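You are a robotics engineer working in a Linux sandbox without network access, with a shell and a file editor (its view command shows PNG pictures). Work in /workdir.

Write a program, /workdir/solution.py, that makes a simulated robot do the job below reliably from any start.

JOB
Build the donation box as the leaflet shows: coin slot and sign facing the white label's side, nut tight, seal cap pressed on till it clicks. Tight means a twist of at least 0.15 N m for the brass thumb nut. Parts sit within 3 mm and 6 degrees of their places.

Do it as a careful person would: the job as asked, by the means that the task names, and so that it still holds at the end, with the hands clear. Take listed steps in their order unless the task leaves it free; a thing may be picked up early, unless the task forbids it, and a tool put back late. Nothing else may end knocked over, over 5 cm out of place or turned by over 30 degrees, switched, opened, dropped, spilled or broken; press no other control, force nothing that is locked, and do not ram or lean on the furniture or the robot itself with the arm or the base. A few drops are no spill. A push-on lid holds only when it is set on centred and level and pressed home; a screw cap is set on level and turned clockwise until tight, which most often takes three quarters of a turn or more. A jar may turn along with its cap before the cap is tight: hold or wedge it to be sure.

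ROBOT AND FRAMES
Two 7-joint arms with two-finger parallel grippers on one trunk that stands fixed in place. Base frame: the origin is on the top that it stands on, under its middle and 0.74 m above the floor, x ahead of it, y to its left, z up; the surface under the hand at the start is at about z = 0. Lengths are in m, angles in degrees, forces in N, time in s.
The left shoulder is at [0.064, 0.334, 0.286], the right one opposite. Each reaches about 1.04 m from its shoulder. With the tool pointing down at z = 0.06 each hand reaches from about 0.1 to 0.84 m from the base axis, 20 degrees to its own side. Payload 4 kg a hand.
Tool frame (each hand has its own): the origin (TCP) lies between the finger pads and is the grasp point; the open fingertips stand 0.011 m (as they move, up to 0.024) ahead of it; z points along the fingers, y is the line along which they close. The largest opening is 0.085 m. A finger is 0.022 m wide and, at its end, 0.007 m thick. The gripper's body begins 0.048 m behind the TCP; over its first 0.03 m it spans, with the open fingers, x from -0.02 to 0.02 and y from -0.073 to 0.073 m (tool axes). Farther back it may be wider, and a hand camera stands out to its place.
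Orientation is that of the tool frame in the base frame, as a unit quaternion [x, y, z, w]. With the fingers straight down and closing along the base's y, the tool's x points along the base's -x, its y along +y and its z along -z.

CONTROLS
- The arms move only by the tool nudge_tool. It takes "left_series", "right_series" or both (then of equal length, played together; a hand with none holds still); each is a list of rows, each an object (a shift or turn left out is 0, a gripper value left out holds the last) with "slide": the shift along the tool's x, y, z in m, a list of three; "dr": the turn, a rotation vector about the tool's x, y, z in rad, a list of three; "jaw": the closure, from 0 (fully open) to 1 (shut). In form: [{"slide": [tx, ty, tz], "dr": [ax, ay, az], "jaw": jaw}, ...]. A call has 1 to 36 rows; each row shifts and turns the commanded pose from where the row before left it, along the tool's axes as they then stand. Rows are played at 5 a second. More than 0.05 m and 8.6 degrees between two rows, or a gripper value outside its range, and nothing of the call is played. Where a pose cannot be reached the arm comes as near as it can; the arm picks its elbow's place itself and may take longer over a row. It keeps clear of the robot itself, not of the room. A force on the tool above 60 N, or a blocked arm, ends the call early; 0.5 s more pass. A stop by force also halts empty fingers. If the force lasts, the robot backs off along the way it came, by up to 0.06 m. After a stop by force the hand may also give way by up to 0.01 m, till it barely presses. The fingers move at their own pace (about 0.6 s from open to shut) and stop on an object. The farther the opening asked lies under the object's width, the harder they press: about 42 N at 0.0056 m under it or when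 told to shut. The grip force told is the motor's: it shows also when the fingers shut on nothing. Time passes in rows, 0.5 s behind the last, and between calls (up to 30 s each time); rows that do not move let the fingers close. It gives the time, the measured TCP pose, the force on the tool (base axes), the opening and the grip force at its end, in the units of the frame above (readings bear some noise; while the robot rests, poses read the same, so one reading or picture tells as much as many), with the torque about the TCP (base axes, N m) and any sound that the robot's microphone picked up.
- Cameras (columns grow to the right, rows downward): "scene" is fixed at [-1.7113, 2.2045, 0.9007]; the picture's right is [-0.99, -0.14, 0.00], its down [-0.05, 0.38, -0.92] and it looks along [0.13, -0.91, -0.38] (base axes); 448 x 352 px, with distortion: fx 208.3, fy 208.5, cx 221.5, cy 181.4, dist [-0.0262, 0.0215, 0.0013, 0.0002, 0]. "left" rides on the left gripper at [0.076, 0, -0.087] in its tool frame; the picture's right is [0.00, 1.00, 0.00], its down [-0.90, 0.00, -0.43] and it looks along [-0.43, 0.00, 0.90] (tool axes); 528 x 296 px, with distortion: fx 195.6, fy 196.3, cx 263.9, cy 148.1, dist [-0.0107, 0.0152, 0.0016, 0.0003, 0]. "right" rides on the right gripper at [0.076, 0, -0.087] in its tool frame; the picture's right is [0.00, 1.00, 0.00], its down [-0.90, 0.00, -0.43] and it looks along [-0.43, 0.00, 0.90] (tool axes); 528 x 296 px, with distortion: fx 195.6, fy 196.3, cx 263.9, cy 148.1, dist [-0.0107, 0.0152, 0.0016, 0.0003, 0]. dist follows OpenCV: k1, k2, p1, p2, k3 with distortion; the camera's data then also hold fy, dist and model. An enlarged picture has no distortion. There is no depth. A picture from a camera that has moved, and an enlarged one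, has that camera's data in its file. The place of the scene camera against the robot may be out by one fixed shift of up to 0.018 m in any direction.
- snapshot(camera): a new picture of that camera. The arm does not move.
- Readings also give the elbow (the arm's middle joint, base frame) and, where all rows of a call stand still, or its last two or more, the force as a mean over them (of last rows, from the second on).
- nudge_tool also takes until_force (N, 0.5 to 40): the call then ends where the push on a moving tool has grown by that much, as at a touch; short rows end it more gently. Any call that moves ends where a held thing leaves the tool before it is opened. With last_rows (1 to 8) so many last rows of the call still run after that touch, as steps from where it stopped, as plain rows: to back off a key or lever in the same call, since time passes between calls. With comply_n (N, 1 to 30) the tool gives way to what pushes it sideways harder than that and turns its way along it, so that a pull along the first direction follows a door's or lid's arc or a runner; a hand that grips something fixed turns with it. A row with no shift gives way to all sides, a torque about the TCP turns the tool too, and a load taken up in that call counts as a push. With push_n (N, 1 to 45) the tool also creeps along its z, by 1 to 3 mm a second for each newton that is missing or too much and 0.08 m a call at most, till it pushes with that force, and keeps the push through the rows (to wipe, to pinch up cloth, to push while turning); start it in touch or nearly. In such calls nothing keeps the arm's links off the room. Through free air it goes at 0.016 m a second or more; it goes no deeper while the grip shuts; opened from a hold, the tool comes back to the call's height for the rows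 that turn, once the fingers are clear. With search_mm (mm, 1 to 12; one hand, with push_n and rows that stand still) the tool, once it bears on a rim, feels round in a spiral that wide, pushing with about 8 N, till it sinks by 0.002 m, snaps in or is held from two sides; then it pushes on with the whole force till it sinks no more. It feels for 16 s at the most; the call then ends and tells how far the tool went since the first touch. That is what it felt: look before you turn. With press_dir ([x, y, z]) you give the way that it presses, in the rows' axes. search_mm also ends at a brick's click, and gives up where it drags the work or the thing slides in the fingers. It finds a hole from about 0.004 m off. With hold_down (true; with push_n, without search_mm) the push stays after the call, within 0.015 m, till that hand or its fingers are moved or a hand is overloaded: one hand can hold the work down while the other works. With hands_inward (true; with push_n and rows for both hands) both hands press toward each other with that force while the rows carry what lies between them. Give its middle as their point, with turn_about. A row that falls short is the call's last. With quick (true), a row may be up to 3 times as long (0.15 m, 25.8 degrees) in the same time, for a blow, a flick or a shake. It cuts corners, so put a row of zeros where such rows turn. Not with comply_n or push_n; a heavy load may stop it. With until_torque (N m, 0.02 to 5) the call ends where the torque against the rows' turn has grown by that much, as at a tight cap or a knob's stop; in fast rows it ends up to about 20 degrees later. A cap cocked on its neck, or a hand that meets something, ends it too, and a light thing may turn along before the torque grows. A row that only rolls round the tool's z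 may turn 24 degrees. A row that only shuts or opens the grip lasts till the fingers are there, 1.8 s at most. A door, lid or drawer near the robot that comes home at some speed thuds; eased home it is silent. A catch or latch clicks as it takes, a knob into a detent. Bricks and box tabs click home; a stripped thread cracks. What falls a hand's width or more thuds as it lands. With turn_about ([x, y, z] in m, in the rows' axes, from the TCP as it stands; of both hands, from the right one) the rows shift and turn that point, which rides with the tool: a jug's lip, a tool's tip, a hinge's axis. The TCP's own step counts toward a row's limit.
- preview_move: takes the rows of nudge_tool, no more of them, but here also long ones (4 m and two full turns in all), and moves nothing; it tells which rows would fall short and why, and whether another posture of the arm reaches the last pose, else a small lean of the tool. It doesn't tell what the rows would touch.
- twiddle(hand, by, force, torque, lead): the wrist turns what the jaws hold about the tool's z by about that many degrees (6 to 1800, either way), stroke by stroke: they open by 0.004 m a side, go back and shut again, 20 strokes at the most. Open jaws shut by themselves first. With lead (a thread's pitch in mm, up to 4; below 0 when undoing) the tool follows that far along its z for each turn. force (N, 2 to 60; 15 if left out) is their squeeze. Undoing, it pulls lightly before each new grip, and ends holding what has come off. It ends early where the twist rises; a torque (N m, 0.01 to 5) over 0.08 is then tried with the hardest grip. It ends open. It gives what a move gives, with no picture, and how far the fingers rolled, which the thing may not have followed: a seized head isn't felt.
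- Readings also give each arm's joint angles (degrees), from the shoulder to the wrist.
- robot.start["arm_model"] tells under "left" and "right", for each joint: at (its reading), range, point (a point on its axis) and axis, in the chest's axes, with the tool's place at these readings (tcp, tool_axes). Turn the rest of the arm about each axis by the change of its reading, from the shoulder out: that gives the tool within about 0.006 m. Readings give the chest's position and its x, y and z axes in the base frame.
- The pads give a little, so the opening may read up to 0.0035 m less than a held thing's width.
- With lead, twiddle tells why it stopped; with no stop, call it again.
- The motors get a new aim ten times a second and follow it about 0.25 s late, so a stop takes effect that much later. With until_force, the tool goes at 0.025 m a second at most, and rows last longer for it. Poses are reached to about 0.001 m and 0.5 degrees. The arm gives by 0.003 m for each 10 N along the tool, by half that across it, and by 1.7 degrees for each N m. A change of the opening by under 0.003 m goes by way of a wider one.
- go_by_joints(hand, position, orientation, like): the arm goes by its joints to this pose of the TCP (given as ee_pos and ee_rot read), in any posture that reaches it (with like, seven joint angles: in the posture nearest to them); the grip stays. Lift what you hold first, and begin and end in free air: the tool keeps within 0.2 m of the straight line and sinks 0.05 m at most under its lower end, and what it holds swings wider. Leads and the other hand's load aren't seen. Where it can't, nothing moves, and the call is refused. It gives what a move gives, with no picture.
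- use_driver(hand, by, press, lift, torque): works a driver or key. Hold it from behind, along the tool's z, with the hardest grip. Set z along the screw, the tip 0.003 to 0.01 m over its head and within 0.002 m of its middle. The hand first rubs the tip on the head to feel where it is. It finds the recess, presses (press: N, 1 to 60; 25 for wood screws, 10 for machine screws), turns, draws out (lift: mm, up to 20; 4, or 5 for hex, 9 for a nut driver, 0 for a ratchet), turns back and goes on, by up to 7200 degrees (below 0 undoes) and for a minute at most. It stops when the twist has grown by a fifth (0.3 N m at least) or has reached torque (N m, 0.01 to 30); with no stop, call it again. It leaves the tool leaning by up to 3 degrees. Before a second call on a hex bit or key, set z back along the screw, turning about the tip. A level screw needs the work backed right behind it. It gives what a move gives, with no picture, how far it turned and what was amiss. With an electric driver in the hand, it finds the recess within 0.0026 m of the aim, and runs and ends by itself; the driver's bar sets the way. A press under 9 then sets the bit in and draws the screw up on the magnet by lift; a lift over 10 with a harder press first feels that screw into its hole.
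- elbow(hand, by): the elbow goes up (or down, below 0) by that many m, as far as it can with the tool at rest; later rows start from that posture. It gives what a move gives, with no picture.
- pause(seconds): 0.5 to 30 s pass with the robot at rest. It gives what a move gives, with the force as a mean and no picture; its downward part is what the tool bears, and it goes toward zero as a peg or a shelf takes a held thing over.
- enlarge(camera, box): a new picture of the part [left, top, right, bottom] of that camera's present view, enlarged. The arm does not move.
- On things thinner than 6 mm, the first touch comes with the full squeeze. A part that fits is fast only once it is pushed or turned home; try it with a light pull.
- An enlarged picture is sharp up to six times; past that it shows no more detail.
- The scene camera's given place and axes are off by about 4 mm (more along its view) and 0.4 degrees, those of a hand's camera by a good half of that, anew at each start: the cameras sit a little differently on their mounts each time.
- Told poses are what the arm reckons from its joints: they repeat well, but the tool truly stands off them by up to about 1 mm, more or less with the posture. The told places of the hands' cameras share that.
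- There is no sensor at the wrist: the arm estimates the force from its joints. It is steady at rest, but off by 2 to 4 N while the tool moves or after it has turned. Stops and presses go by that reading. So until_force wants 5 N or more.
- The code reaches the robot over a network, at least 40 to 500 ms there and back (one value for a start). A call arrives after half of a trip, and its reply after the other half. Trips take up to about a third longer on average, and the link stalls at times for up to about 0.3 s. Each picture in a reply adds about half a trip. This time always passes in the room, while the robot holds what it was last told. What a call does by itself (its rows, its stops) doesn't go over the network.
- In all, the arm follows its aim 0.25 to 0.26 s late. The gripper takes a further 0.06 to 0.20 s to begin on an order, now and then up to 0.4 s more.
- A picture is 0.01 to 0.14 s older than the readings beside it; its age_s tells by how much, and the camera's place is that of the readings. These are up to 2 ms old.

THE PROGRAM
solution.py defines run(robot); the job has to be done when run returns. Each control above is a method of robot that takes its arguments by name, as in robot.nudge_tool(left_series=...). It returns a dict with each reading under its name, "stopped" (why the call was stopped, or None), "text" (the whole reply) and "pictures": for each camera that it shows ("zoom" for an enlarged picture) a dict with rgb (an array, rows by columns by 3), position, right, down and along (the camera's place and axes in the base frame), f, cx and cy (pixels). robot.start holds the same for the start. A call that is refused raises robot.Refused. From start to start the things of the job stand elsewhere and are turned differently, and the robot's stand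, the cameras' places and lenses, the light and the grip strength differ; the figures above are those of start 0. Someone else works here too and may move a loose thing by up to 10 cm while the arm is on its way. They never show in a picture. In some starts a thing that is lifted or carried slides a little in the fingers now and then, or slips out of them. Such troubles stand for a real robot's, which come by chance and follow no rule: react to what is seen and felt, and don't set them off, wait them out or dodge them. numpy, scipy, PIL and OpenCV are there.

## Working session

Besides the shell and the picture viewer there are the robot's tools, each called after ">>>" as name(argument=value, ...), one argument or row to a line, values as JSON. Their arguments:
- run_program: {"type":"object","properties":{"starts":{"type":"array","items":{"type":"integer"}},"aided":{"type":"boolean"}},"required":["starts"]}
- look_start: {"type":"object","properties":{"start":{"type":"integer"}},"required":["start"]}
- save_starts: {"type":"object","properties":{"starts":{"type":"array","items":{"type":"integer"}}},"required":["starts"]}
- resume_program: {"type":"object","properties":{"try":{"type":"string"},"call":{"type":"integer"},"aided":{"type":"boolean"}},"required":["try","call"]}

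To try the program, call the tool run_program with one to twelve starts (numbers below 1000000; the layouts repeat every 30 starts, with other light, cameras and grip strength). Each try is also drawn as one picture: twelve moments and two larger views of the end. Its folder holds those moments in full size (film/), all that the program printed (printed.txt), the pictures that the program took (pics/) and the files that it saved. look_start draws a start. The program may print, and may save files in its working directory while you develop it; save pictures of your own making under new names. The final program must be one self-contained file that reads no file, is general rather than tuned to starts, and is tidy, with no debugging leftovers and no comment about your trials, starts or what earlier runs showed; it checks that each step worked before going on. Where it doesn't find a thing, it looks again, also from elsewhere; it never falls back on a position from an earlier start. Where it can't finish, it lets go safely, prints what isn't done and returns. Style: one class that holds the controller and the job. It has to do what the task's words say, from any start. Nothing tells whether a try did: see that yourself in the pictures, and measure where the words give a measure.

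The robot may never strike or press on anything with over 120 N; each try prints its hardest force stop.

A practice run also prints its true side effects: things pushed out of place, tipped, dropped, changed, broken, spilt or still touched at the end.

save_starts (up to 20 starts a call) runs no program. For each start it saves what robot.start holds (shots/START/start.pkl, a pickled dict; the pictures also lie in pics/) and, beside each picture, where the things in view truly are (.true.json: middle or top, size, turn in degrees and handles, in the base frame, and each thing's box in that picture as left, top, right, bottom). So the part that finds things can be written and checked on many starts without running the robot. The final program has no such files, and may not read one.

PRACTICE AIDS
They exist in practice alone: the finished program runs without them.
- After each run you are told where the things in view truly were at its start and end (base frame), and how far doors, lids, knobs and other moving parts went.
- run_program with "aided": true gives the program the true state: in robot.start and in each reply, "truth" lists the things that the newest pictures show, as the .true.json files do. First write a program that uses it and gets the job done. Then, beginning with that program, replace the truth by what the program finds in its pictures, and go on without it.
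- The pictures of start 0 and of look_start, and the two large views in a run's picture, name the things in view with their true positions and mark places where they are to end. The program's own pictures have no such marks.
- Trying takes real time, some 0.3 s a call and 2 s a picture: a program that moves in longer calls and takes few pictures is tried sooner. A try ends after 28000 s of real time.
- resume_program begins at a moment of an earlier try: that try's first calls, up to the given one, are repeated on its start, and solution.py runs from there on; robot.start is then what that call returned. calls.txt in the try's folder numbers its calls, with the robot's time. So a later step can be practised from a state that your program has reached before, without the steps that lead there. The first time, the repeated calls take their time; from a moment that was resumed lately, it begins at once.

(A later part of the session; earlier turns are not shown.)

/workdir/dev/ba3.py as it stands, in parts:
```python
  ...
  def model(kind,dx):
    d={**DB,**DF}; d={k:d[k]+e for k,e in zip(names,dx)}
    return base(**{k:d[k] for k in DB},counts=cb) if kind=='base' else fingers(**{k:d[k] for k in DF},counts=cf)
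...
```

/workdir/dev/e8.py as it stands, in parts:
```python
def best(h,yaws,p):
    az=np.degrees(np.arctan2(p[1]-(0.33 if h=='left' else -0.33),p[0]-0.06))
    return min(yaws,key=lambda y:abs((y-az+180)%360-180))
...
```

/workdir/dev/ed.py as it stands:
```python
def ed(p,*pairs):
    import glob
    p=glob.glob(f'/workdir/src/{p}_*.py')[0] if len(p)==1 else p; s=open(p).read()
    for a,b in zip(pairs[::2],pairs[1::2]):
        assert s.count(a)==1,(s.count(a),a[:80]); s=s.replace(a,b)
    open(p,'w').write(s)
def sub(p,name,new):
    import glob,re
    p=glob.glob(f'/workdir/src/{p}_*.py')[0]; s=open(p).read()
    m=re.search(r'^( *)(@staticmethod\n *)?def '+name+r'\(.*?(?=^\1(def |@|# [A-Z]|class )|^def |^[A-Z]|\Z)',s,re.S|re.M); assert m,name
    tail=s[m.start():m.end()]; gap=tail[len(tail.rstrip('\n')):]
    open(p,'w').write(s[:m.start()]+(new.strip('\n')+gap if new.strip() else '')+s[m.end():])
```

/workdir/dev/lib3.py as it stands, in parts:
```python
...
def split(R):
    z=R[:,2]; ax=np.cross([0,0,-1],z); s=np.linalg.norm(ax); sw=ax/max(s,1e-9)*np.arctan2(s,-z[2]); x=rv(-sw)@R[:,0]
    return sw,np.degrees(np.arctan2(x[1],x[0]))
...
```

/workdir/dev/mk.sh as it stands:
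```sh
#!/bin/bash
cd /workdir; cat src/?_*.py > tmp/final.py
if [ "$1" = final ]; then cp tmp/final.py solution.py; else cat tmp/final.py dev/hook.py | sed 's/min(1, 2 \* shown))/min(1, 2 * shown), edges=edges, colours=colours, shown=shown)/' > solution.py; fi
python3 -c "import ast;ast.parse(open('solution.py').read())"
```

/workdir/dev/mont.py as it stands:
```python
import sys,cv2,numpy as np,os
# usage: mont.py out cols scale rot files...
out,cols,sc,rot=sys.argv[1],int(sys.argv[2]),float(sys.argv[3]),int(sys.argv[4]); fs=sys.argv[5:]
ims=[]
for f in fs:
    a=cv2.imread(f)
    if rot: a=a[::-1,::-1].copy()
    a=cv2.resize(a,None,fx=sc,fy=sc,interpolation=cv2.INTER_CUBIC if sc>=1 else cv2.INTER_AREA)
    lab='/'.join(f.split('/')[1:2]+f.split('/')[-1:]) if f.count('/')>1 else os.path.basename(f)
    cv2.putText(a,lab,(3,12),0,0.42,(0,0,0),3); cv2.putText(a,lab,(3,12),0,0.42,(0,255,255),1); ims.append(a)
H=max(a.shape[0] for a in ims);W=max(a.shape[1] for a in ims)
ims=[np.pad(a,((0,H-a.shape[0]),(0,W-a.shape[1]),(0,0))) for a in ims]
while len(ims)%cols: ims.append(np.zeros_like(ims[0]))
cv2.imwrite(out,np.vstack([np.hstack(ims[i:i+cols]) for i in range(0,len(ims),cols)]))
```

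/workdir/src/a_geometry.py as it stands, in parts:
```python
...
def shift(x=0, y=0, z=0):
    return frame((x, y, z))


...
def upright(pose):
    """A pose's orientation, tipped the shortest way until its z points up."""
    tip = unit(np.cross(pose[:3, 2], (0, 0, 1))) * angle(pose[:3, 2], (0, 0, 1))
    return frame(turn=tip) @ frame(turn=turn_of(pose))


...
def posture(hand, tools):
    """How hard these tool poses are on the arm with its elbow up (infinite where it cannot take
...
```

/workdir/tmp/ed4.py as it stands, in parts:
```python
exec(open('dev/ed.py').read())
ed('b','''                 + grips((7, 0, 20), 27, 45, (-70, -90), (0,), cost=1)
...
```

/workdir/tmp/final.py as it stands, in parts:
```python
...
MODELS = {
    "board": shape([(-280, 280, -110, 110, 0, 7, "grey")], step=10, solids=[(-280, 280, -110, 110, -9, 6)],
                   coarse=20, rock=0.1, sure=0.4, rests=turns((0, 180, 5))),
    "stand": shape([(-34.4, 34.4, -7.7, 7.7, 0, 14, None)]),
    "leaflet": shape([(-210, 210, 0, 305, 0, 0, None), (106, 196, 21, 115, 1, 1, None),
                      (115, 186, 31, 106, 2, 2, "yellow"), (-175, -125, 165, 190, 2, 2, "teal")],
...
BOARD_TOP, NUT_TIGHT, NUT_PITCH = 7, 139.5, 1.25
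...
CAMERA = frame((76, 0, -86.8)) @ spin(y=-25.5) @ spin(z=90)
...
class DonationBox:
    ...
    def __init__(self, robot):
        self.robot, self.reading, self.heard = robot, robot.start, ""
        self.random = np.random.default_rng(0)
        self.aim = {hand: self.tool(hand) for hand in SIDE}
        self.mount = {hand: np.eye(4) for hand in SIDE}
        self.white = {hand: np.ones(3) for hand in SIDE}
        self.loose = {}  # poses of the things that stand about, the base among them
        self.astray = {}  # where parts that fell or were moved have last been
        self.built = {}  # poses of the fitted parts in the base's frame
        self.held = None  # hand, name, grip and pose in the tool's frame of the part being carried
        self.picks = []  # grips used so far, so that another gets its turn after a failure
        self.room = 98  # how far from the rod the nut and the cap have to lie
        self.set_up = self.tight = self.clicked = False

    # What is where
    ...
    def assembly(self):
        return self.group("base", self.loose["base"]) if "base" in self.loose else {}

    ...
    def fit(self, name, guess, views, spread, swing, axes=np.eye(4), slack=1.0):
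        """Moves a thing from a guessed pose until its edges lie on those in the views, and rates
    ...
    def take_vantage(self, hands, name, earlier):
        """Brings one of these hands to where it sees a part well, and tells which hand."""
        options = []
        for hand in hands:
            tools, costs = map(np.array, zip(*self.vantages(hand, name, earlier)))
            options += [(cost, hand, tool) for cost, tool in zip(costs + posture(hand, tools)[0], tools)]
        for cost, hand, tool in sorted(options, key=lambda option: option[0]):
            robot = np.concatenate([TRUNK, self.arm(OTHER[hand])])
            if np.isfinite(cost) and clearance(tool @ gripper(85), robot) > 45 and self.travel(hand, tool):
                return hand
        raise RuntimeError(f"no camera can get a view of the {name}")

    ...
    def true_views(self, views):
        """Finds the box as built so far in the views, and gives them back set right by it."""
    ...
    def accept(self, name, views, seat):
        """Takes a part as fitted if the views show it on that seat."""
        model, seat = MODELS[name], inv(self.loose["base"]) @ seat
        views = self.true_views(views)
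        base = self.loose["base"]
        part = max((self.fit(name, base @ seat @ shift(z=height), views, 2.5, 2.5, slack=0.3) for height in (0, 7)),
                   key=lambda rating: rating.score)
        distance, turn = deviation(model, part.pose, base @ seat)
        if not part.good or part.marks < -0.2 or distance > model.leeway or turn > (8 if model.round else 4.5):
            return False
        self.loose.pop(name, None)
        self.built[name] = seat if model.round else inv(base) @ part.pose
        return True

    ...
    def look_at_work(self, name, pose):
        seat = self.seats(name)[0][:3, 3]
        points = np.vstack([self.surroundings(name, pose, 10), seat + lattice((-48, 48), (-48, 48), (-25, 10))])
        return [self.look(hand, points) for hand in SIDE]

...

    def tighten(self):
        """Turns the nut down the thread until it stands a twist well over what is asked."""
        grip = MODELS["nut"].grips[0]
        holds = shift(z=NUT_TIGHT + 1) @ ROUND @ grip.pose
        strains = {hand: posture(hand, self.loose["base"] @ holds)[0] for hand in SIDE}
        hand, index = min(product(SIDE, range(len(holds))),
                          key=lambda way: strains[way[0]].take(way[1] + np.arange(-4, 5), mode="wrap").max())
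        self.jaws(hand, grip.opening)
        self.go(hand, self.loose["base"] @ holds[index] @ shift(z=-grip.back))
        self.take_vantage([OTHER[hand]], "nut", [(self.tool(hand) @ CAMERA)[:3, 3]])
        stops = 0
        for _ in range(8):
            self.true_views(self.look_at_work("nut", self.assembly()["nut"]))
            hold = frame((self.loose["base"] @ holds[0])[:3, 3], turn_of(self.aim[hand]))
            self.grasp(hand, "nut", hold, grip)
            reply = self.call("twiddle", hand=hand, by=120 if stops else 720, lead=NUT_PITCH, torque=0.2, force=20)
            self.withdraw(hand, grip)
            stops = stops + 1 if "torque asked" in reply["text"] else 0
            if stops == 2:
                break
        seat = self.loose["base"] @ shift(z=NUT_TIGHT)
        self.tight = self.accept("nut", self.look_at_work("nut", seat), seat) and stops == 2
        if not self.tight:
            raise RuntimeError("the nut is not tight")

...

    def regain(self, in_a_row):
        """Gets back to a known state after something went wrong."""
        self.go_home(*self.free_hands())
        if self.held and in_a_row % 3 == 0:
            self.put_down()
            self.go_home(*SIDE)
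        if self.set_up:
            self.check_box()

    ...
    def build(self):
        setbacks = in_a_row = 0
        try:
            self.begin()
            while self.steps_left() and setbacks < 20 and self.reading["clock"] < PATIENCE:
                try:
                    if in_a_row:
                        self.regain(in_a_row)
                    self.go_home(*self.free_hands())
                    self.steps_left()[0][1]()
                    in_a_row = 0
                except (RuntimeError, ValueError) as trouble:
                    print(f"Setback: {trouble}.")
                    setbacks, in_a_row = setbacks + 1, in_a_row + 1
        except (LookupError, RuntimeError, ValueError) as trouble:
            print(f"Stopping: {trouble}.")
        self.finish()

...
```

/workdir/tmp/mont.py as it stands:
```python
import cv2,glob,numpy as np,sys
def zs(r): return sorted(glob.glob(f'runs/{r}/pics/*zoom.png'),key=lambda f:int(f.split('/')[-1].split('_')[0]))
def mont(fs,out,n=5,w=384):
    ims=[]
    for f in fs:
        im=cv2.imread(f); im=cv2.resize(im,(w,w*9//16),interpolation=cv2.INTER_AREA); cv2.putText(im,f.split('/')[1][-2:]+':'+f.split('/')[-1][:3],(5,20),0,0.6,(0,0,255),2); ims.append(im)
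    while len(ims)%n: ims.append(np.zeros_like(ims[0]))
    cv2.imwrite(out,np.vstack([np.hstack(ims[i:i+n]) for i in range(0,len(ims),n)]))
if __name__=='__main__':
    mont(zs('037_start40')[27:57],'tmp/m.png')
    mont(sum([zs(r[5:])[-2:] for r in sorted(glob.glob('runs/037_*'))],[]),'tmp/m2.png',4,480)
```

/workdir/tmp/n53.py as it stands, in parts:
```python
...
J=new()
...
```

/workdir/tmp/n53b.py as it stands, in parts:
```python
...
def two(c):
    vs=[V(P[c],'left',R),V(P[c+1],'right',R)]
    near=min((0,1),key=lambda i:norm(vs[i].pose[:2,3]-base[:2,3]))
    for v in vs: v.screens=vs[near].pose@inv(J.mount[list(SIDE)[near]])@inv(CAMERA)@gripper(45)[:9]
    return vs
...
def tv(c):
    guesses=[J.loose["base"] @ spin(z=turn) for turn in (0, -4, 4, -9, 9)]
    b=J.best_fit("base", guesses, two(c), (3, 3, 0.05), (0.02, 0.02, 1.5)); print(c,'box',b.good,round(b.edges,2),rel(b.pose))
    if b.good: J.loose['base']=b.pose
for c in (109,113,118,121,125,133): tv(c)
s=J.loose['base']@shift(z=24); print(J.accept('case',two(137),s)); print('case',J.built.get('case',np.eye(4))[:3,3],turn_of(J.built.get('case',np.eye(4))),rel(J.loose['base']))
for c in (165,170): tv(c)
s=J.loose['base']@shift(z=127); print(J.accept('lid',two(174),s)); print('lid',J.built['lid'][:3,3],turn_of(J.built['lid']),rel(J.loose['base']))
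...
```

View /workdir/tmp/m.png

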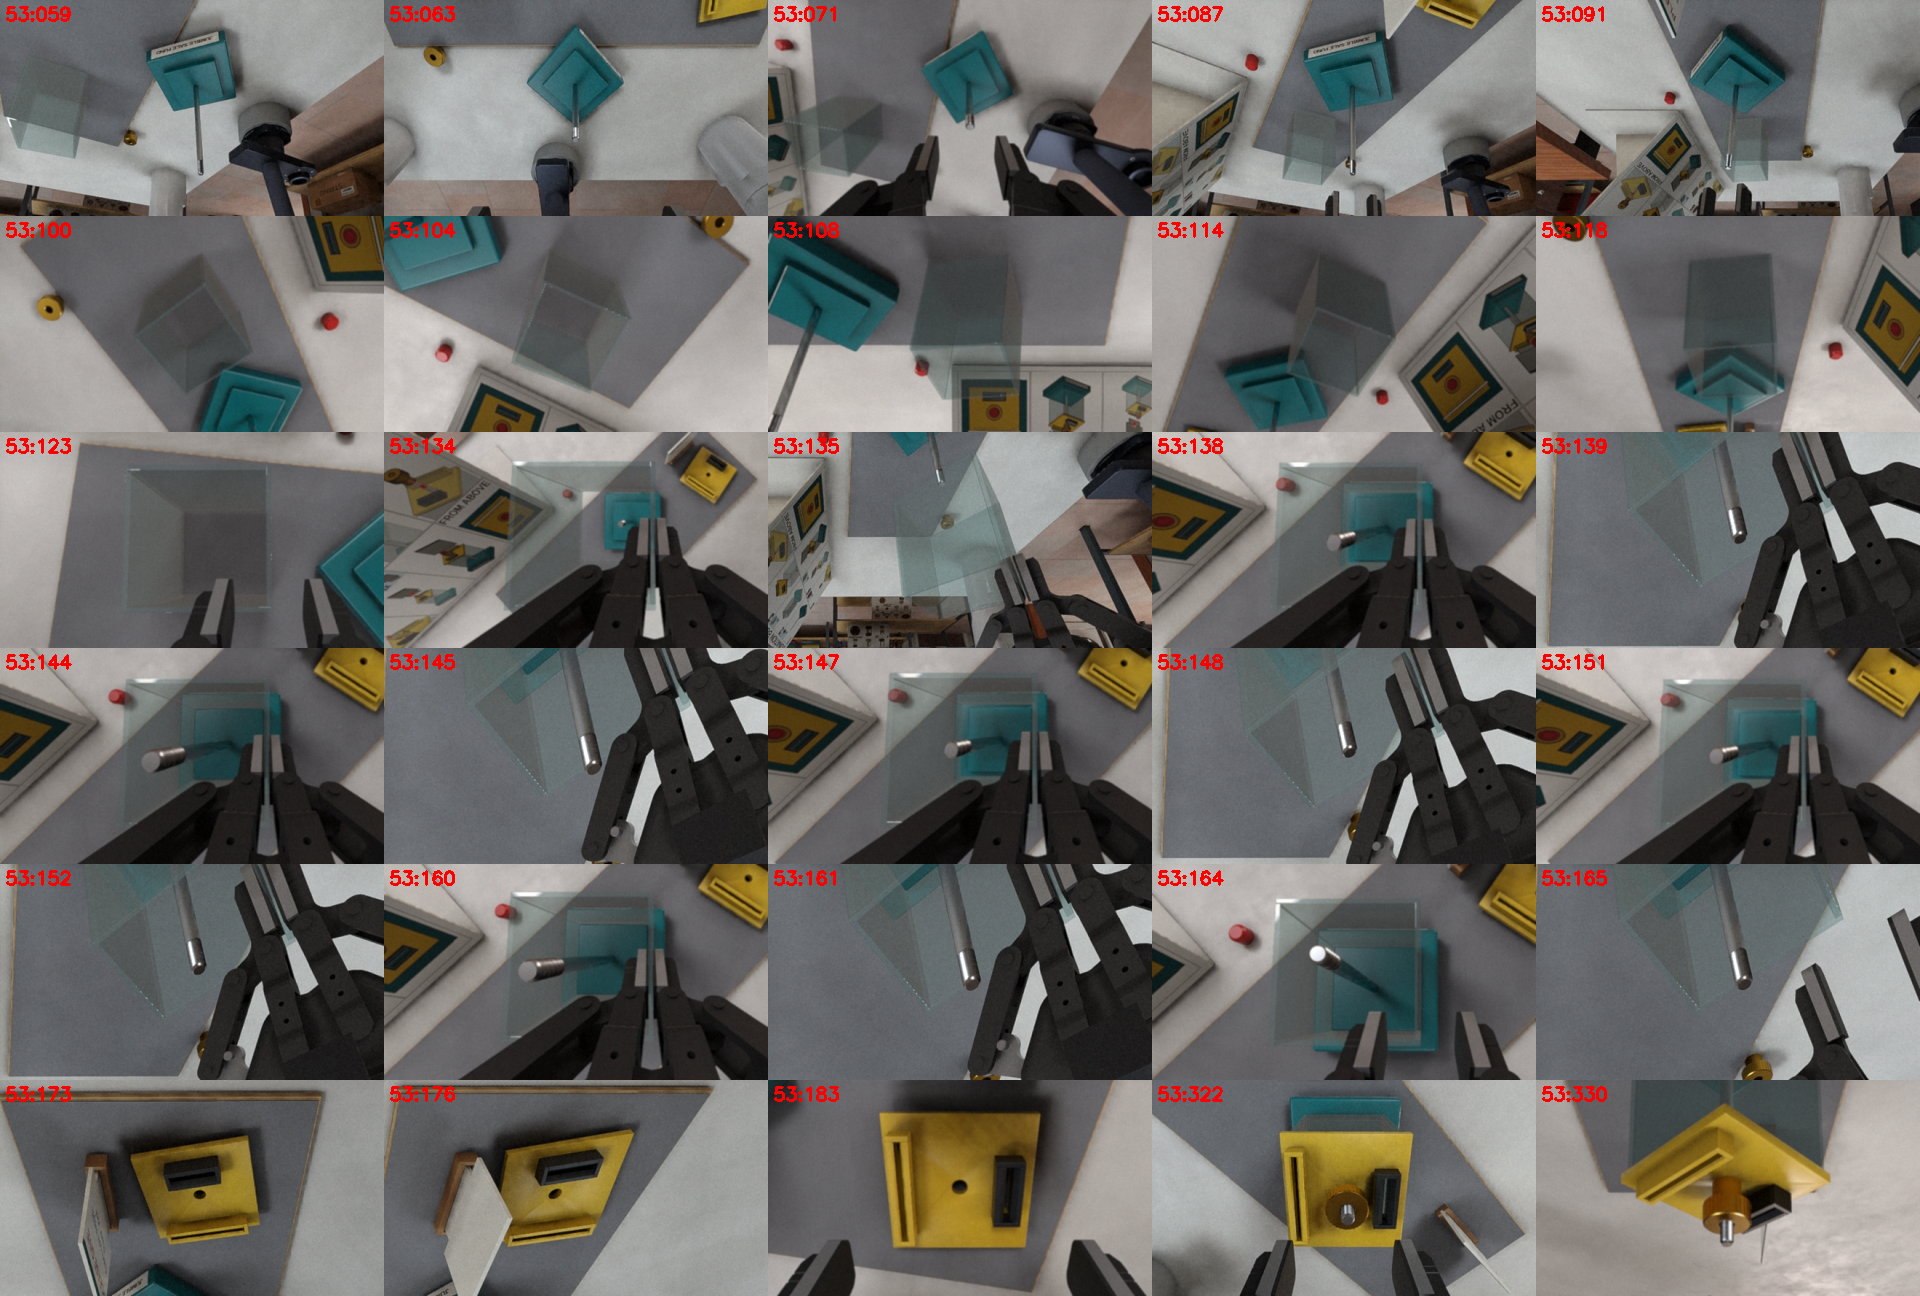

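```bash
cd /workdir; sed -i "s/^for c in (165,170): tv(c)/J.loose['lid']=J.loose['base']@shift(z=127)/; s/^for c in (109,113,118,121,125,133): tv(c)/for c in (125,133): tv(c)/" tmp/n53b.py; python3 tmp/n53b.py 2>&1 | sed 's/np.float64//g'
```

```text
{'left': 0.6728971004486084, 'right': 0.9018876552581787}
base 0.71 [ 1.4 -2.8 -2.1 -0.1 -0.5 -0.1]
125 box True 0.52 [-1.6 -3.2 -0.   0.   0.   0.8]
133 box True 0.58 [-0.1 -2.2  0.  -0.   0.  -0.5]
True
case [-0.88 -0.05 23.06] [-0.18  0.19  0.17] [-0.8 -3.8  0.  -0.   0.   0.2]
True
lid [ -1.07  -1.16 124.56] [-0.53  0.5   0.04] [ 0.1 -2.1 -0.  -0.  -0.   0.5]
200 box True 0.49 [ 2.5 -2.4  0.  -0.  -0.   0.8]
205 box True 0.49 [ 2.3 -2.5  0.  -0.  -0.   0.3]
209 box True 0.46 [ 2.9 -2.6  0.  -0.  -0.   0.3]
213 box True 0.48 [ 2.7 -2.3  0.  -0.  -0.   0.6]
225 box True 0.5 [ 2.8 -2.1  0.  -0.  -0.   0.1]
235 box True 0.44 [ 3.2 -1.2  0.  -0.  -0.  -0.1]
245 box True 0.42 [ 0.9 -0.7  0.  -0.  -0.   0.4]
255 box True 0.4 [ 0.2 -0.3  0.  -0.  -0.  -0.1]
263 box False 0.4 [ 0.1 -1.8  0.  -0.   0.   0.1]
283 box True 0.4 [ 3.4  0.2  0.  -0.   0.   0. ]
291 box False 0.38 [ 3.8  1.3  0.  -0.   0.   0.3]
311 box True 0.4 [ 3.7  0.3  0.  -0.   0.  -0.1]
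319 box False 0.38 [ 3.8  1.5  0.  -0.   0.   0.6]
263 box True 0.43 [ 0.  -0.3  0.  -0.   0.  -0.5]
291 box True 0.44 [ 2.5 -1.2  0.  -0.   0.  -0.7]
319 box True 0.43 [ 2.9 -1.2 -0.  -0.   0.  -0.6]
```

```bash
cd /workdir; grep -n "def upright" -A4 src/a_geometry.py; python3 - <<'E'
exec(open('dev/ed.py').read())
ed('e','''        """Takes a part as fitted if the views show it on that seat."""''','''        """Takes a part as fitted if the views show it on that seat. It rests level there, with
        about as much play sideways as the views are off."""''',
'''        self.built[name] = seat if model.round else inv(base) @ part.pose
''','''        found = inv(base) @ part.pose
        self.built[name] = seat if model.round else shift(*(found + seat)[:2, 3] / 2, seat[2, 3]) @ upright(found)
''',
'''        """Brings one of these hands to where it sees a part well, and tells which hand."""''',
'''        """Brings one of these hands to where it sees a part well, and tells which hand. After
        several setbacks in a row it also tries other places than the best."""''',
'''            options += [(cost, hand, tool) for cost, tool in zip(costs + posture(hand, tools)[0], tools)]
''','''            costs += posture(hand, tools)[0] + max(self.in_a_row - 1, 0) * self.random.random(len(costs))
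            options += [(cost, hand, tool) for cost, tool in zip(costs, tools)]
''')
ed('c','''        self.set_up = self.tight = self.clicked = False
''','''        self.in_a_row = 0  # setbacks since the last step that worked
        self.set_up = self.tight = self.clicked = False
''')
ed('f','''    def tighten(self):
''','''    def follow_nut(self):
        """Sees how far down the thread the nut has come, and gives the views."""
        base, top = self.loose["base"], MODELS["nut"].seat[2]
        views = self.look_at_work("nut", self.assembly()["nut"])
        nut = max((self.fit("nut", base @ shift(z=height), views, (1.5, 1.5, 2.5), 0.5)
                   for height in np.linspace(NUT_TIGHT, top, 3)), key=lambda rating: rating.score)
        self.built["nut"] = shift(z=np.clip((inv(base) @ nut.pose)[2, 3], NUT_TIGHT, top))
        return views

    def tighten(self):
''','''            self.true_views(self.look_at_work("nut", self.assembly()["nut"]))
''','''            self.true_views(self.follow_nut())
''','''self.accept("nut", self.look_at_work("nut", seat), seat)''','''self.accept("nut", self.follow_nut(), seat)''',
'def regain(self, in_a_row):','def regain(self):','if self.held and in_a_row % 3 == 0','if self.held and self.in_a_row % 3 == 0',
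'setbacks = in_a_row = 0','setbacks = 0','''                    if in_a_row:
                        self.regain(in_a_row)''','''                    if self.in_a_row:
                        self.regain()''','''                    in_a_row = 0
''','''                    self.in_a_row = 0
''','setbacks, in_a_row = setbacks + 1, in_a_row + 1','setbacks, self.in_a_row = setbacks + 1, self.in_a_row + 1')
E
cat >> tmp/n53b.py <<'E'
J.built['nut']=shift(z=147)
for c in (225,235,245,255,263,283,291,311,319):
    J.look_at_work=lambda *a: two(c)
    t0=time.time(); J.follow_nut(); print(round(J.built['nut'][2,3],1),round(time.time()-t0,1),end=' '); tv(c)
print(J.accept('nut',J.follow_nut(),J.loose['base']@shift(z=NUT_TIGHT)))
for J.in_a_row in (0,2,3,3,5):
    J.travel=lambda h,t: print(h,(t@CAMERA)[:3,3]) or True
    J.take_vantage(['left'],'nut',[np.array([420,-60,330.])])
E
python3 tmp/n53b.py 2>&1 | sed 's/np.float64//g'
```

```text
52:def upright(pose):
53-    """A pose's orientation, tipped the shortest way until its z points up."""
54-    tip = unit(np.cross(pose[:3, 2], (0, 0, 1))) * angle(pose[:3, 2], (0, 0, 1))
55-    return frame(turn=tip) @ frame(turn=turn_of(pose))
56-
{'left': 0.6728971004486084, 'right': 0.9018876552581787}
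base 0.71 [ 1.4 -2.8 -2.1 -0.1 -0.5 -0.1]
125 box True 0.52 [-1.6 -3.2 -0.   0.   0.   0.8]
133 box True 0.58 [-0.1 -2.2  0.  -0.   0.  -0.5]
True
case [-0.44 -0.02 24.  ] [ 0.   -0.    0.17] [-0.8 -3.8  0.  -0.   0.   0.2]
True
lid [ -0.34  -0.57 127.  ] [-0.    0.    0.34] [ 0.1 -2.3 -0.  -0.   0.   0.2]
200 box True 0.54 [ 2.9 -2.1 -0.  -0.   0.   0.2]
205 box True 0.53 [ 3.2 -2.1  0.  -0.   0.   0.1]
209 box True 0.49 [ 3.1 -2.1 -0.  -0.   0.   0.2]
213 box True 0.54 [ 3.2 -2.  -0.  -0.   0.   0. ]
225 box True 0.55 [ 3.  -1.5 -0.  -0.   0.  -0.1]
235 box True 0.5 [ 3.9 -0.1 -0.  -0.   0.  -0.1]
245 box True 0.46 [-0.1 -0.3 -0.  -0.   0.  -0.4]
255 box True 0.45 [-0.2  0.4 -0.  -0.   0.  -0.5]
263 box True 0.44 [-0.4  1.4 -0.  -0.   0.  -0.2]
283 box True 0.45 [ 3.3  1.  -0.  -0.   0.  -0.2]
291 box True 0.46 [ 3.8  0.6 -0.  -0.   0.  -0.3]
311 box True 0.45 [ 4.3  1.2 -0.  -0.   0.  -0.3]
319 box True 0.46 [ 4.4  1.  -0.  -0.   0.  -0.3]
263 box True 0.47 [-0.1  1.3 -0.  -0.   0.  -0.1]
291 box True 0.49 [ 3.3  0.2 -0.  -0.   0.  -0.3]
319 box True 0.49 [ 3.6  0.4 -0.  -0.   0.  -0.2]
147.0 0.2 225 box True 0.55 [ 3.  -1.4 -0.  -0.   0.  -0.1]
145.1 0.2 235 box True 0.51 [ 3.3 -0.9 -0.  -0.   0.  -0.1]
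140.2 0.2 245 box True 0.48 [ 0.  -0.7 -0.  -0.   0.  -0.2]
139.5 0.2 255 box True 0.49 [-0.1 -0.1 -0.  -0.   0.   0.4]
139.5 0.2 263 box True 0.47 [-0.3  1.3 -0.  -0.   0.  -0.1]
139.5 0.2 283 box True 0.49 [ 3.1  0.5 -0.  -0.1  0.  -0.3]
140.3 0.2 291 box True 0.49 [ 3.6  0.4 -0.  -0.1  0.  -0.3]
140.5 0.2 311 box True 0.48 [ 3.7  0.7 -0.  -0.1  0.  -0.1]
140.7 0.2 319 box True 0.5 [ 4.2  0.8 -0.  -0.1  0.  -0.3]
True
left [351.31 236.59 330.  ]
left [351.31 236.59 330.  ]
left [351.31 236.59 330.  ]
left [351.31 236.59 330.  ]
left [428.95 226.37 410.  ]
```

```bash
cd /workdir; python3 - <<'E'
exec(open('dev/ed.py').read())
ed('e','max(self.in_a_row - 1, 0) * self.random.random','3 * max(self.in_a_row - 1, 0) * self.random.random')
E
dev/mk.sh final; cp solution.py tmp/final_v4.py; diff tmp/final_v3.py solution.py; python3 -m pyflakes solution.py 2>/dev/null; python3 -c "import ast;ast.parse(open('solution.py').read())"; awk 'length>120' solution.py | wc -l; grep -n "in_a_row" solution.py | wc -l
```

```text
387a388
>         self.in_a_row = 0  # setbacks since the last step that worked
983c984,985
<         """Brings one of these hands to where it sees a part well, and tells which hand."""
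---
>         """Brings one of these hands to where it sees a part well, and tells which hand. After
>         several setbacks in a row it also tries other places than the best."""
987c989,990
<             options += [(cost, hand, tool) for cost, tool in zip(costs + posture(hand, tools)[0], tools)]
---
>             costs += posture(hand, tools)[0] + 3 * max(self.in_a_row - 1, 0) * self.random.random(len(costs))
>             options += [(cost, hand, tool) for cost, tool in zip(costs, tools)]
1116c1119,1120
<         """Takes a part as fitted if the views show it on that seat."""
---
>         """Takes a part as fitted if the views show it on that seat. It rests level there, with
>         about as much play sideways as the views are off."""
1126c1130,1131
<         self.built[name] = seat if model.round else inv(base) @ part.pose
---
>         found = inv(base) @ part.pose
>         self.built[name] = seat if model.round else shift(*(found + seat)[:2, 3] / 2, seat[2, 3]) @ upright(found)
1477a1483,1491
>     def follow_nut(self):
>         """Sees how far down the thread the nut has come, and gives the views."""
>         base, top = self.loose["base"], MODELS["nut"].seat[2]
>         views = self.look_at_work("nut", self.assembly()["nut"])
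>         nut = max((self.fit("nut", base @ shift(z=height), views, (1.5, 1.5, 2.5), 0.5)
>                    for height in np.linspace(NUT_TIGHT, top, 3)), key=lambda rating: rating.score)
>         self.built["nut"] = shift(z=np.clip((inv(base) @ nut.pose)[2, 3], NUT_TIGHT, top))
>         return views
> 
1490c1504
<             self.true_views(self.look_at_work("nut", self.assembly()["nut"]))
---
>             self.true_views(self.follow_nut())
1499c1513
<         self.tight = self.accept("nut", self.look_at_work("nut", seat), seat) and stops == 2
---
>         self.tight = self.accept("nut", self.follow_nut(), seat) and stops == 2
1510c1524
<     def regain(self, in_a_row):
---
>     def regain(self):
1513c1527
<         if self.held and in_a_row % 3 == 0:
---
>         if self.held and self.in_a_row % 3 == 0:
1533c1547
<         setbacks = in_a_row = 0
---
>         setbacks = 0
1538,1539c1552,1553
<                     if in_a_row:
<                         self.regain(in_a_row)
---
>                     if self.in_a_row:
>                         self.regain()
1542c1556
<                     in_a_row = 0
---
>                     self.in_a_row = 0
1545c1559
<                     setbacks, in_a_row = setbacks + 1, in_a_row + 1
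---
>                     setbacks, self.in_a_row = setbacks + 1, self.in_a_row + 1
0
6
```

>>> run_program(
  starts=[56,57,58,83,84,89],
)

```text
start 56: the program ran to its end; ended at 725 s after 333 calls; force stops 0; side effects: none; picture: runs/039_start56/film.png
truly, at the start (base frame, m): donation box base middle [0.168, -0.07, 0.089], turned 1.0 degrees; clear coin case middle [0.357, 0.027, 0.062], turned -84.0 degrees; coin slot lid middle [0.294, -0.24, 0.02], turned 0.0 degrees; appeal sign middle [0.389, -0.305, 0.055], turned -90.0 degrees; donation box leaflet middle [0.599, 0.203, 0.133], turned -93.0 degrees; grey work board middle [0.338, -0.105, 0.011], turned -90.0 degrees; book middle [0.901, -0.473, 0.126], turned -87.0 degrees
truly, at the end (base frame, m): donation box base middle [0.353, -0.105, 0.096], turned 1.0 degrees; clear coin case middle [0.353, -0.106, 0.086], turned -179.0 degrees; coin slot lid middle [0.353, -0.106, 0.147], turned 1.0 degrees; appeal sign middle [0.352, -0.073, 0.195], turned 1.0 degrees; brass thumb nut middle [0.353, -0.105, 0.16], turned -63.0 degrees; red seal cap middle [0.353, -0.105, 0.184], turned 140.0 degrees
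The donation box is built.

start 57: the program ran to its end; ended at 990 s after 411 calls; force stops 0; side effects: none; picture: runs/039_start57/film.png
truly, at the start (base frame, m): donation box base middle [0.481, 0.166, 0.093], turned 169.0 degrees; clear coin case middle [0.667, 0.168, 0.055], turned -89.0 degrees; coin slot lid middle [0.208, 0.047, 0.02], turned 171.0 degrees; appeal sign middle [0.21, -0.035, 0.055], turned -180.0 degrees; brass thumb nut middle [0.593, 0.151, 0.013], turned -99.0 degrees; red seal cap middle [0.459, -0.125, 0.009], turned 37.0 degrees; grey work board middle [0.41, 0.015, 0.011], turned -180.0 degrees; donation box leaflet middle [0.607, -0.26, 0.133], turned 177.0 degrees
truly, at the end (base frame, m): donation box base middle [0.392, 0.031, 0.096], turned 170.0 degrees; clear coin case middle [0.393, 0.031, 0.086], turned -100.0 degrees; coin slot lid middle [0.393, 0.031, 0.147], turned 169.0 degrees; appeal sign middle [0.387, -0.001, 0.195], turned 170.0 degrees; brass thumb nut middle [0.392, 0.031, 0.16], turned -103.0 degrees; red seal cap middle [0.392, 0.031, 0.184], turned 47.0 degrees; candlestick middle [0.2, -0.56, 0.138], turned 90.0 degrees; battery middle [0.36, -0.538, 0.085], turned 157.0 degrees; battery middle [0.36, -0.574, 0.085], turned 121.0 degrees; sponge middle [0.35, -0.46, 0.076]; battery middle [0.4, -0.538, 0.085], turned 133.0 degrees; battery middle [0.4, -0.574, 0.085], turned 124.0 degrees; battery middle [0.36, -0.61, 0.085], turned 109.0 degrees; battery middle [0.4, -0.61, 0.085], turned 147.0 degrees; china owl middle [0.17, -0.69, 0.114], turned 90.0 degrees; book middle [0.028, -0.552, 0.126], turned -177.0 degrees
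Setback: the lid has left the fingers.
Setback: the lid has left the fingers.
The donation box is built.

start 58: the program ran to its end; ended at 789 s after 348 calls; force stops 0; side effects: none; picture: runs/039_start58/film.png
truly, at the start (base frame, m): donation box base middle [0.3, -0.14, 0.096], turned -90.0 degrees; clear coin case middle [0.167, -0.056, 0.055], turned 4.0 degrees; appeal sign middle [0.385, -0.34, 0.055], turned -90.0 degrees; red seal cap middle [0.457, -0.059, 0.009], turned 73.0 degrees; donation box leaflet middle [0.605, -0.014, 0.133], turned -85.0 degrees; grey work board middle [0.335, -0.14, 0.011], turned -90.0 degrees
truly, at the end (base frame, m): donation box base middle [0.3, -0.14, 0.096], turned -90.0 degrees; clear coin case middle [0.301, -0.14, 0.086], turned 90.0 degrees; coin slot lid middle [0.301, -0.14, 0.147], turned -90.0 degrees; appeal sign middle [0.334, -0.139, 0.195], turned -90.0 degrees; brass thumb nut middle [0.3, -0.14, 0.16], turned 96.0 degrees; red seal cap middle [0.3, -0.14, 0.184], turned 37.0 degrees
The donation box is built.

start 83: the program ran to its end; ended at 723 s after 331 calls; force stops 0; side effects: none; picture: runs/039_start83/film.png
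truly, at the start (base frame, m): donation box base middle [0.172, -0.038, 0.093], turned 45.0 degrees; clear coin case middle [0.355, 0.092, 0.062], turned -84.0 degrees; coin slot lid middle [0.308, -0.246, 0.02], turned 11.0 degrees; appeal sign middle [0.385, -0.24, 0.055], turned -90.0 degrees; brass thumb nut middle [0.214, 0.175, 0.013], turned -164.0 degrees; red seal cap middle [0.488, -0.009, 0.009], turned -41.0 degrees; grey work board middle [0.335, -0.04, 0.011], turned -90.0 degrees; donation box leaflet middle [0.584, 0.241, 0.133], turned -90.0 degrees; book middle [0.901, -0.423, 0.126], turned -87.0 degrees; book middle [0.896, -0.422, 0.102], turned -92.0 degrees; book middle [0.901, -0.424, 0.075], turned -90.0 degrees; candlestick middle [0.91, -0.25, 0.138], turned 180.0 degrees; sponge middle [0.81, -0.1, 0.076]
truly, at the end (base frame, m): donation box base middle [0.35, -0.069, 0.096], turned 46.0 degrees; clear coin case middle [0.35, -0.069, 0.086], turned -134.0 degrees; coin slot lid middle [0.35, -0.07, 0.147], turned 46.0 degrees; appeal sign middle [0.327, -0.047, 0.195], turned 46.0 degrees; brass thumb nut middle [0.35, -0.069, 0.16], turned 160.0 degrees; red seal cap middle [0.35, -0.069, 0.184], turned 23.0 degrees
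The donation box is built.

start 84: the program ran to its end; ended at 954 s after 399 calls; force stops 0; side effects: none; picture: runs/039_start84/film.png
truly, at the start (base frame, m): donation box base middle [0.177, -0.065, 0.093], turned 73.0 degrees; clear coin case middle [0.355, 0.092, 0.062], turned -84.0 degrees; coin slot lid middle [0.273, -0.262, 0.02], turned -29.0 degrees; appeal sign middle [0.385, -0.24, 0.055], turned -90.0 degrees; donation box leaflet middle [0.599, 0.177, 0.133], turned -88.0 degrees; grey work board middle [0.335, -0.04, 0.011], turned -90.0 degrees
truly, at the end (base frame, m): donation box base middle [0.333, -0.07, 0.096], turned 73.0 degrees; clear coin case middle [0.334, -0.071, 0.086], turned -107.0 degrees; coin slot lid middle [0.334, -0.071, 0.147], turned 73.0 degrees; appeal sign middle [0.302, -0.061, 0.195], turned 72.0 degrees; brass thumb nut middle [0.333, -0.07, 0.16], turned -123.0 degrees; red seal cap middle [0.333, -0.07, 0.184], turned -91.0 degrees
Setback: the fingers did not get hold of the cap.
The donation box is built.

start 89: the program ran to its end; ended at 873 s after 332 calls; force stops 0; side effects: none; picture: runs/039_start89/film.png
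truly, at the start (base frame, m): donation box base middle [0.508, -0.181, 0.093], turned -138.0 degrees; clear coin case middle [0.38, -0.316, 0.062], turned 141.0 degrees; coin slot lid middle [0.23, 0.003, 0.02], turned 48.0 degrees; appeal sign middle [0.124, -0.103, 0.055], turned 135.0 degrees; brass thumb nut middle [0.583, -0.31, 0.013], turned 137.0 degrees; red seal cap middle [0.583, -0.443, 0.009], turned -174.0 degrees; donation box leaflet middle [0.339, -0.611, 0.133], turned 131.0 degrees
truly, at the end (base frame, m): donation box base middle [0.311, -0.155, 0.096], turned -138.0 degrees; clear coin case middle [0.311, -0.155, 0.086], turned 131.0 degrees; coin slot lid middle [0.311, -0.155, 0.147], turned -139.0 degrees; appeal sign middle [0.333, -0.179, 0.195], turned -139.0 degrees; brass thumb nut middle [0.311, -0.155, 0.16], turned 159.0 degrees; red seal cap middle [0.311, -0.155, 0.184], turned -115.0 degrees; donation box leaflet middle [0.339, -0.611, 0.133], turned 131.0 degrees
The donation box is built.
```

>>> run_program(
  starts=[62,66,70,73],
)

```text
start 62: the program ran to its end; ended at 818 s after 379 calls; force stops 0; side effects: none; picture: runs/040_start62/film.png
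truly, at the start (base frame, m): donation box base middle [0.41, 0.05, 0.096], turned 180.0 degrees; clear coin case middle [0.615, 0.176, 0.059], turned 35.0 degrees; coin slot lid middle [0.471, 0.183, 0.013], turned 2.0 degrees; appeal sign middle [0.21, -0.035, 0.055], turned 180.0 degrees; brass thumb nut middle [0.362, 0.141, 0.013], turned -78.0 degrees; red seal cap middle [0.645, 0.005, 0.016], turned 90.0 degrees; grey work board middle [0.41, 0.015, 0.011], turned 180.0 degrees; donation box leaflet middle [0.694, -0.266, 0.133], turned -176.0 degrees; sponge middle [0.35, -0.46, 0.076]
truly, at the end (base frame, m): donation box base middle [0.41, 0.05, 0.096], turned -180.0 degrees; clear coin case middle [0.41, 0.05, 0.086], turned 0.0 degrees; coin slot lid middle [0.41, 0.05, 0.147], turned 180.0 degrees; appeal sign middle [0.409, 0.017, 0.195], turned -180.0 degrees; brass thumb nut middle [0.41, 0.05, 0.16], turned -77.0 degrees; red seal cap middle [0.41, 0.05, 0.184], turned 132.0 degrees; candlestick middle [0.2, -0.56, 0.138], turned 90.0 degrees; battery middle [0.36, -0.538, 0.085], turned 157.0 degrees; battery middle [0.36, -0.574, 0.085], turned 121.0 degrees; sponge middle [0.35, -0.46, 0.076]; battery middle [0.4, -0.538, 0.085], turned 133.0 degrees; battery middle [0.4, -0.574, 0.085], turned 124.0 degrees; battery middle [0.36, -0.61, 0.085], turned 109.0 degrees; battery middle [0.4, -0.61, 0.085], turned 147.0 degrees; china owl middle [0.17, -0.69, 0.114], turned 90.0 degrees; book middle [0.028, -0.552, 0.126], turned -177.0 degrees
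truly, parts that move: battery tester contact slider slides from 0 (shut) to 13 (open) mm: -0 at the start, -0 to -0 on the way, -0 at the end
The donation box is built.

start 66: the program ran to its end; ended at 743 s after 307 calls; force stops 0; side effects: none; picture: runs/040_start66/film.png
truly, at the start (base frame, m): donation box base middle [0.272, -0.077, 0.096], turned -89.0 degrees; clear coin case middle [0.122, 0.128, 0.055], turned 177.0 degrees; coin slot lid middle [0.265, -0.212, 0.02], turned 1.0 degrees; appeal sign middle [0.361, -0.275, 0.055], turned -89.0 degrees; donation box leaflet middle [0.551, 0.181, 0.133], turned -85.0 degrees; grey work board middle [0.307, -0.076, 0.011], turned -89.0 degrees; sponge middle [0.76, -0.1, 0.076]
truly, at the end (base frame, m): donation box base middle [0.272, -0.077, 0.096], turned -89.0 degrees; clear coin case middle [0.271, -0.076, 0.086], turned -179.0 degrees; coin slot lid middle [0.271, -0.076, 0.147], turned -89.0 degrees; appeal sign middle [0.304, -0.076, 0.195], turned -90.0 degrees; brass thumb nut middle [0.272, -0.077, 0.16], turned -56.0 degrees; red seal cap middle [0.272, -0.077, 0.184], turned -176.0 degrees
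The donation box is built.

start 70: the program ran to its end; ended at 1734 s after 685 calls; force stops 0; side effects: none; picture: runs/040_start70/film.png
truly, at the start (base frame, m): donation box base middle [0.206, 0.001, 0.096], turned -89.0 degrees; clear coin case middle [0.26, 0.133, 0.062], turned -83.0 degrees; coin slot lid middle [0.202, -0.221, 0.02], turned 71.0 degrees; appeal sign middle [0.293, -0.199, 0.055], turned -89.0 degrees; donation box leaflet middle [0.508, 0.285, 0.133], turned -84.0 degrees; book middle [0.801, -0.373, 0.126], turned -87.0 degrees; sponge middle [0.71, -0.05, 0.076]; candlestick middle [0.81, -0.2, 0.138], turned 180.0 degrees; book middle [0.796, -0.372, 0.102], turned -92.0 degrees; grey work board middle [0.241, 0.001, 0.011], turned -89.0 degrees; book middle [0.801, -0.374, 0.075], turned -90.0 degrees; battery middle [0.788, 0.0, 0.085], turned -137.0 degrees; battery middle [0.788, -0.04, 0.085], turned -113.0 degrees
truly, at the end (base frame, m): donation box base middle [0.285, -0.046, 0.096], turned -89.0 degrees; clear coin case middle [0.285, -0.046, 0.086], turned -89.0 degrees; coin slot lid middle [0.285, -0.046, 0.147], turned -88.0 degrees; appeal sign middle [0.318, -0.045, 0.195], turned -88.0 degrees; brass thumb nut middle [0.285, -0.046, 0.16], turned 67.0 degrees; red seal cap middle [0.285, -0.046, 0.184], turned -74.0 degrees; donation box leaflet middle [0.508, 0.285, 0.133], turned -84.0 degrees
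Setback: there was no way to grip the cap where it lay.
Setback: there was no way to grip the cap where it lay.
Setback: there was no way to grip the cap where it lay.
Setback: there was no way to grip the cap where it lay.
Setback: there was no way to grip the cap where it lay.
Setback: there was no way to grip the cap where it lay.
Setback: there was no way to grip the cap where it lay.
Setback: there was no way to grip the cap where it lay.
Setback: there was no way to grip the cap where it lay.
Setback: there was no way to grip the cap where it lay.
Setback: there was no way to grip the cap where it lay.
Setback: there was no way to grip the cap where it lay.
Setback: there was no way to grip the cap where it lay.
Setback: there was no way to grip the cap where it lay.
Setback: there was no way to grip the cap where it lay.
Setback: there was no way to grip the cap where it lay.
Setback: there was no way to grip the cap where it lay.
The donation box is built.

start 73: the program ran to its end; ended at 938 s after 348 calls; force stops 0; side effects: none; picture: runs/040_start73/film.png
truly, at the start (base frame, m): donation box base middle [0.3, 0.06, 0.096], turned -90.0 degrees; clear coin case middle [0.355, 0.192, 0.062], turned -84.0 degrees; coin slot lid middle [0.304, -0.196, 0.02], turned -142.0 degrees; appeal sign middle [0.385, -0.14, 0.055], turned -90.0 degrees; red seal cap middle [0.486, 0.186, 0.009], turned 114.0 degrees; donation box leaflet middle [0.626, 0.245, 0.133], turned -92.0 degrees; grey work board middle [0.335, 0.06, 0.011], turned -90.0 degrees
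truly, at the end (base frame, m): donation box base middle [0.3, 0.06, 0.096], turned -90.0 degrees; clear coin case middle [0.3, 0.06, 0.086], turned -90.0 degrees; coin slot lid middle [0.3, 0.06, 0.147], turned -90.0 degrees; appeal sign middle [0.333, 0.06, 0.195], turned -90.0 degrees; brass thumb nut middle [0.3, 0.06, 0.16], turned 179.0 degrees; red seal cap middle [0.3, 0.06, 0.184], turned 123.0 degrees
Setback: the cap is not where it was.
The donation box is built.
```

```bash
cd /workdir; cmp solution.py tmp/final_v4.py && cmp solution.py runs/040_start70/solution.py && echo same; grep -c -E "open\(|pickle|truth" solution.py; timeout 30 python3 - <<'E'
exec(open('tmp/mont.py').read().split('if __name__')[0])
z=zs('040_start70'); n=len(z)
mont([zs(r[5:])[-1] for r in sorted(glob.glob('runs/039_*')+glob.glob('runs/040_*'))]+[z[int(n*f)] for f in (0.42,0.47,0.52,0.57,0.62,0.67,0.72,0.77,0.8,0.83)],'tmp/m.png')
E
```

```text
same
0
```

View /workdir/tmp/m.png

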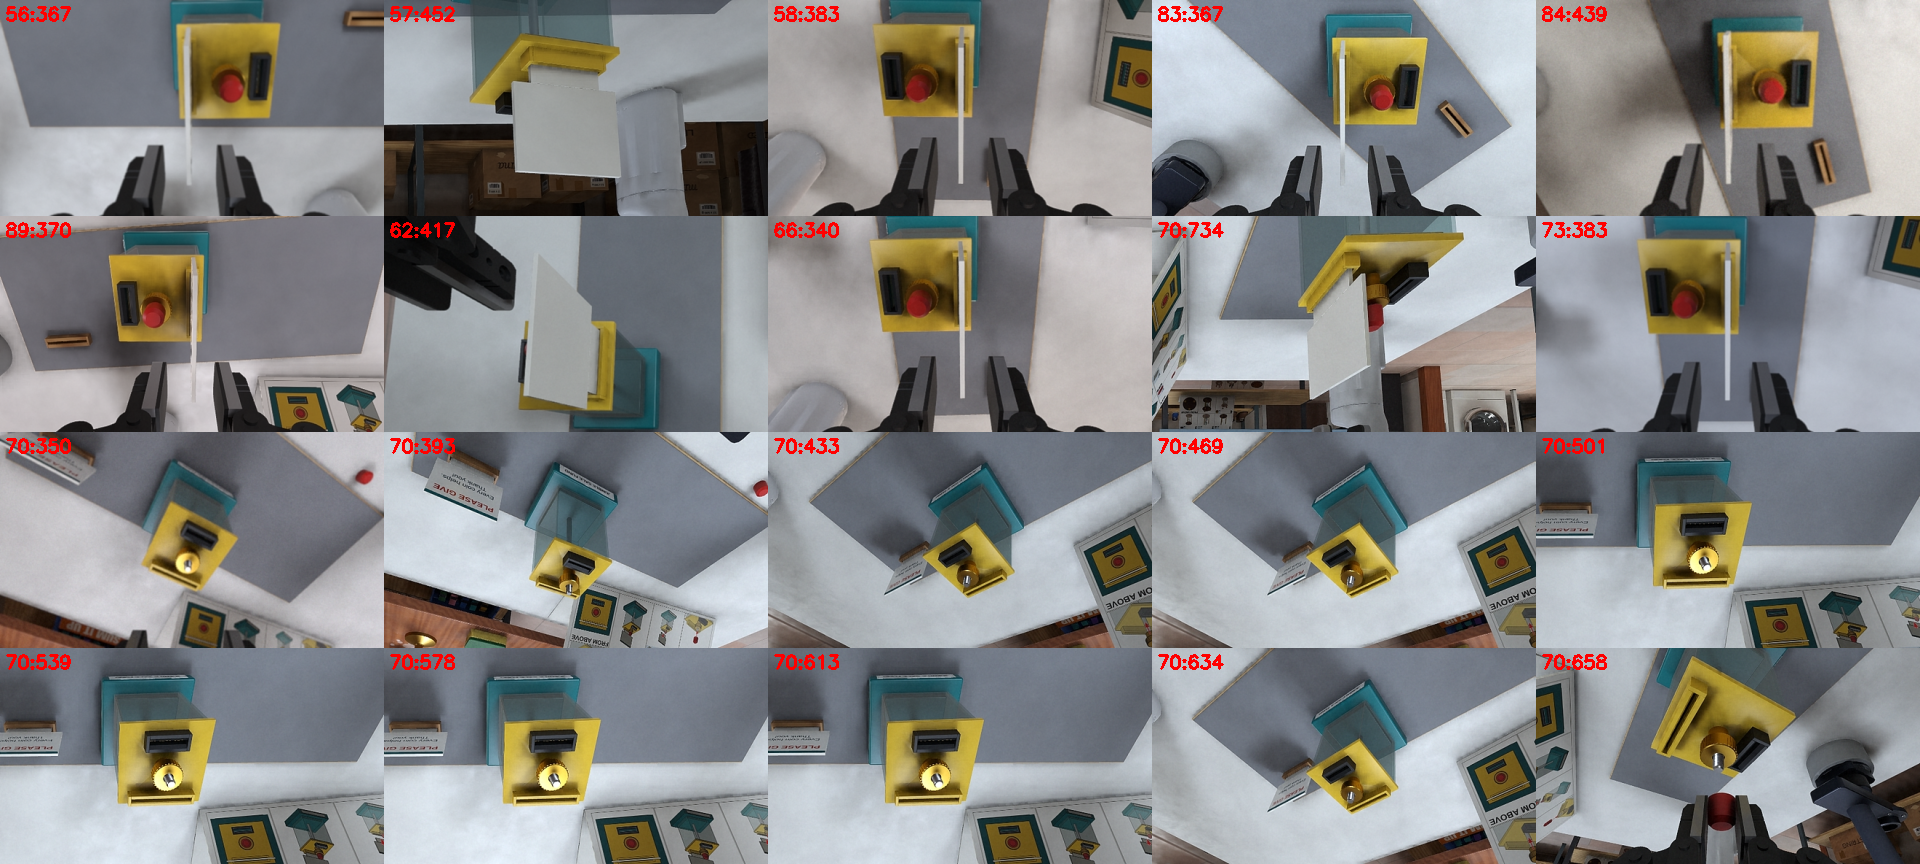

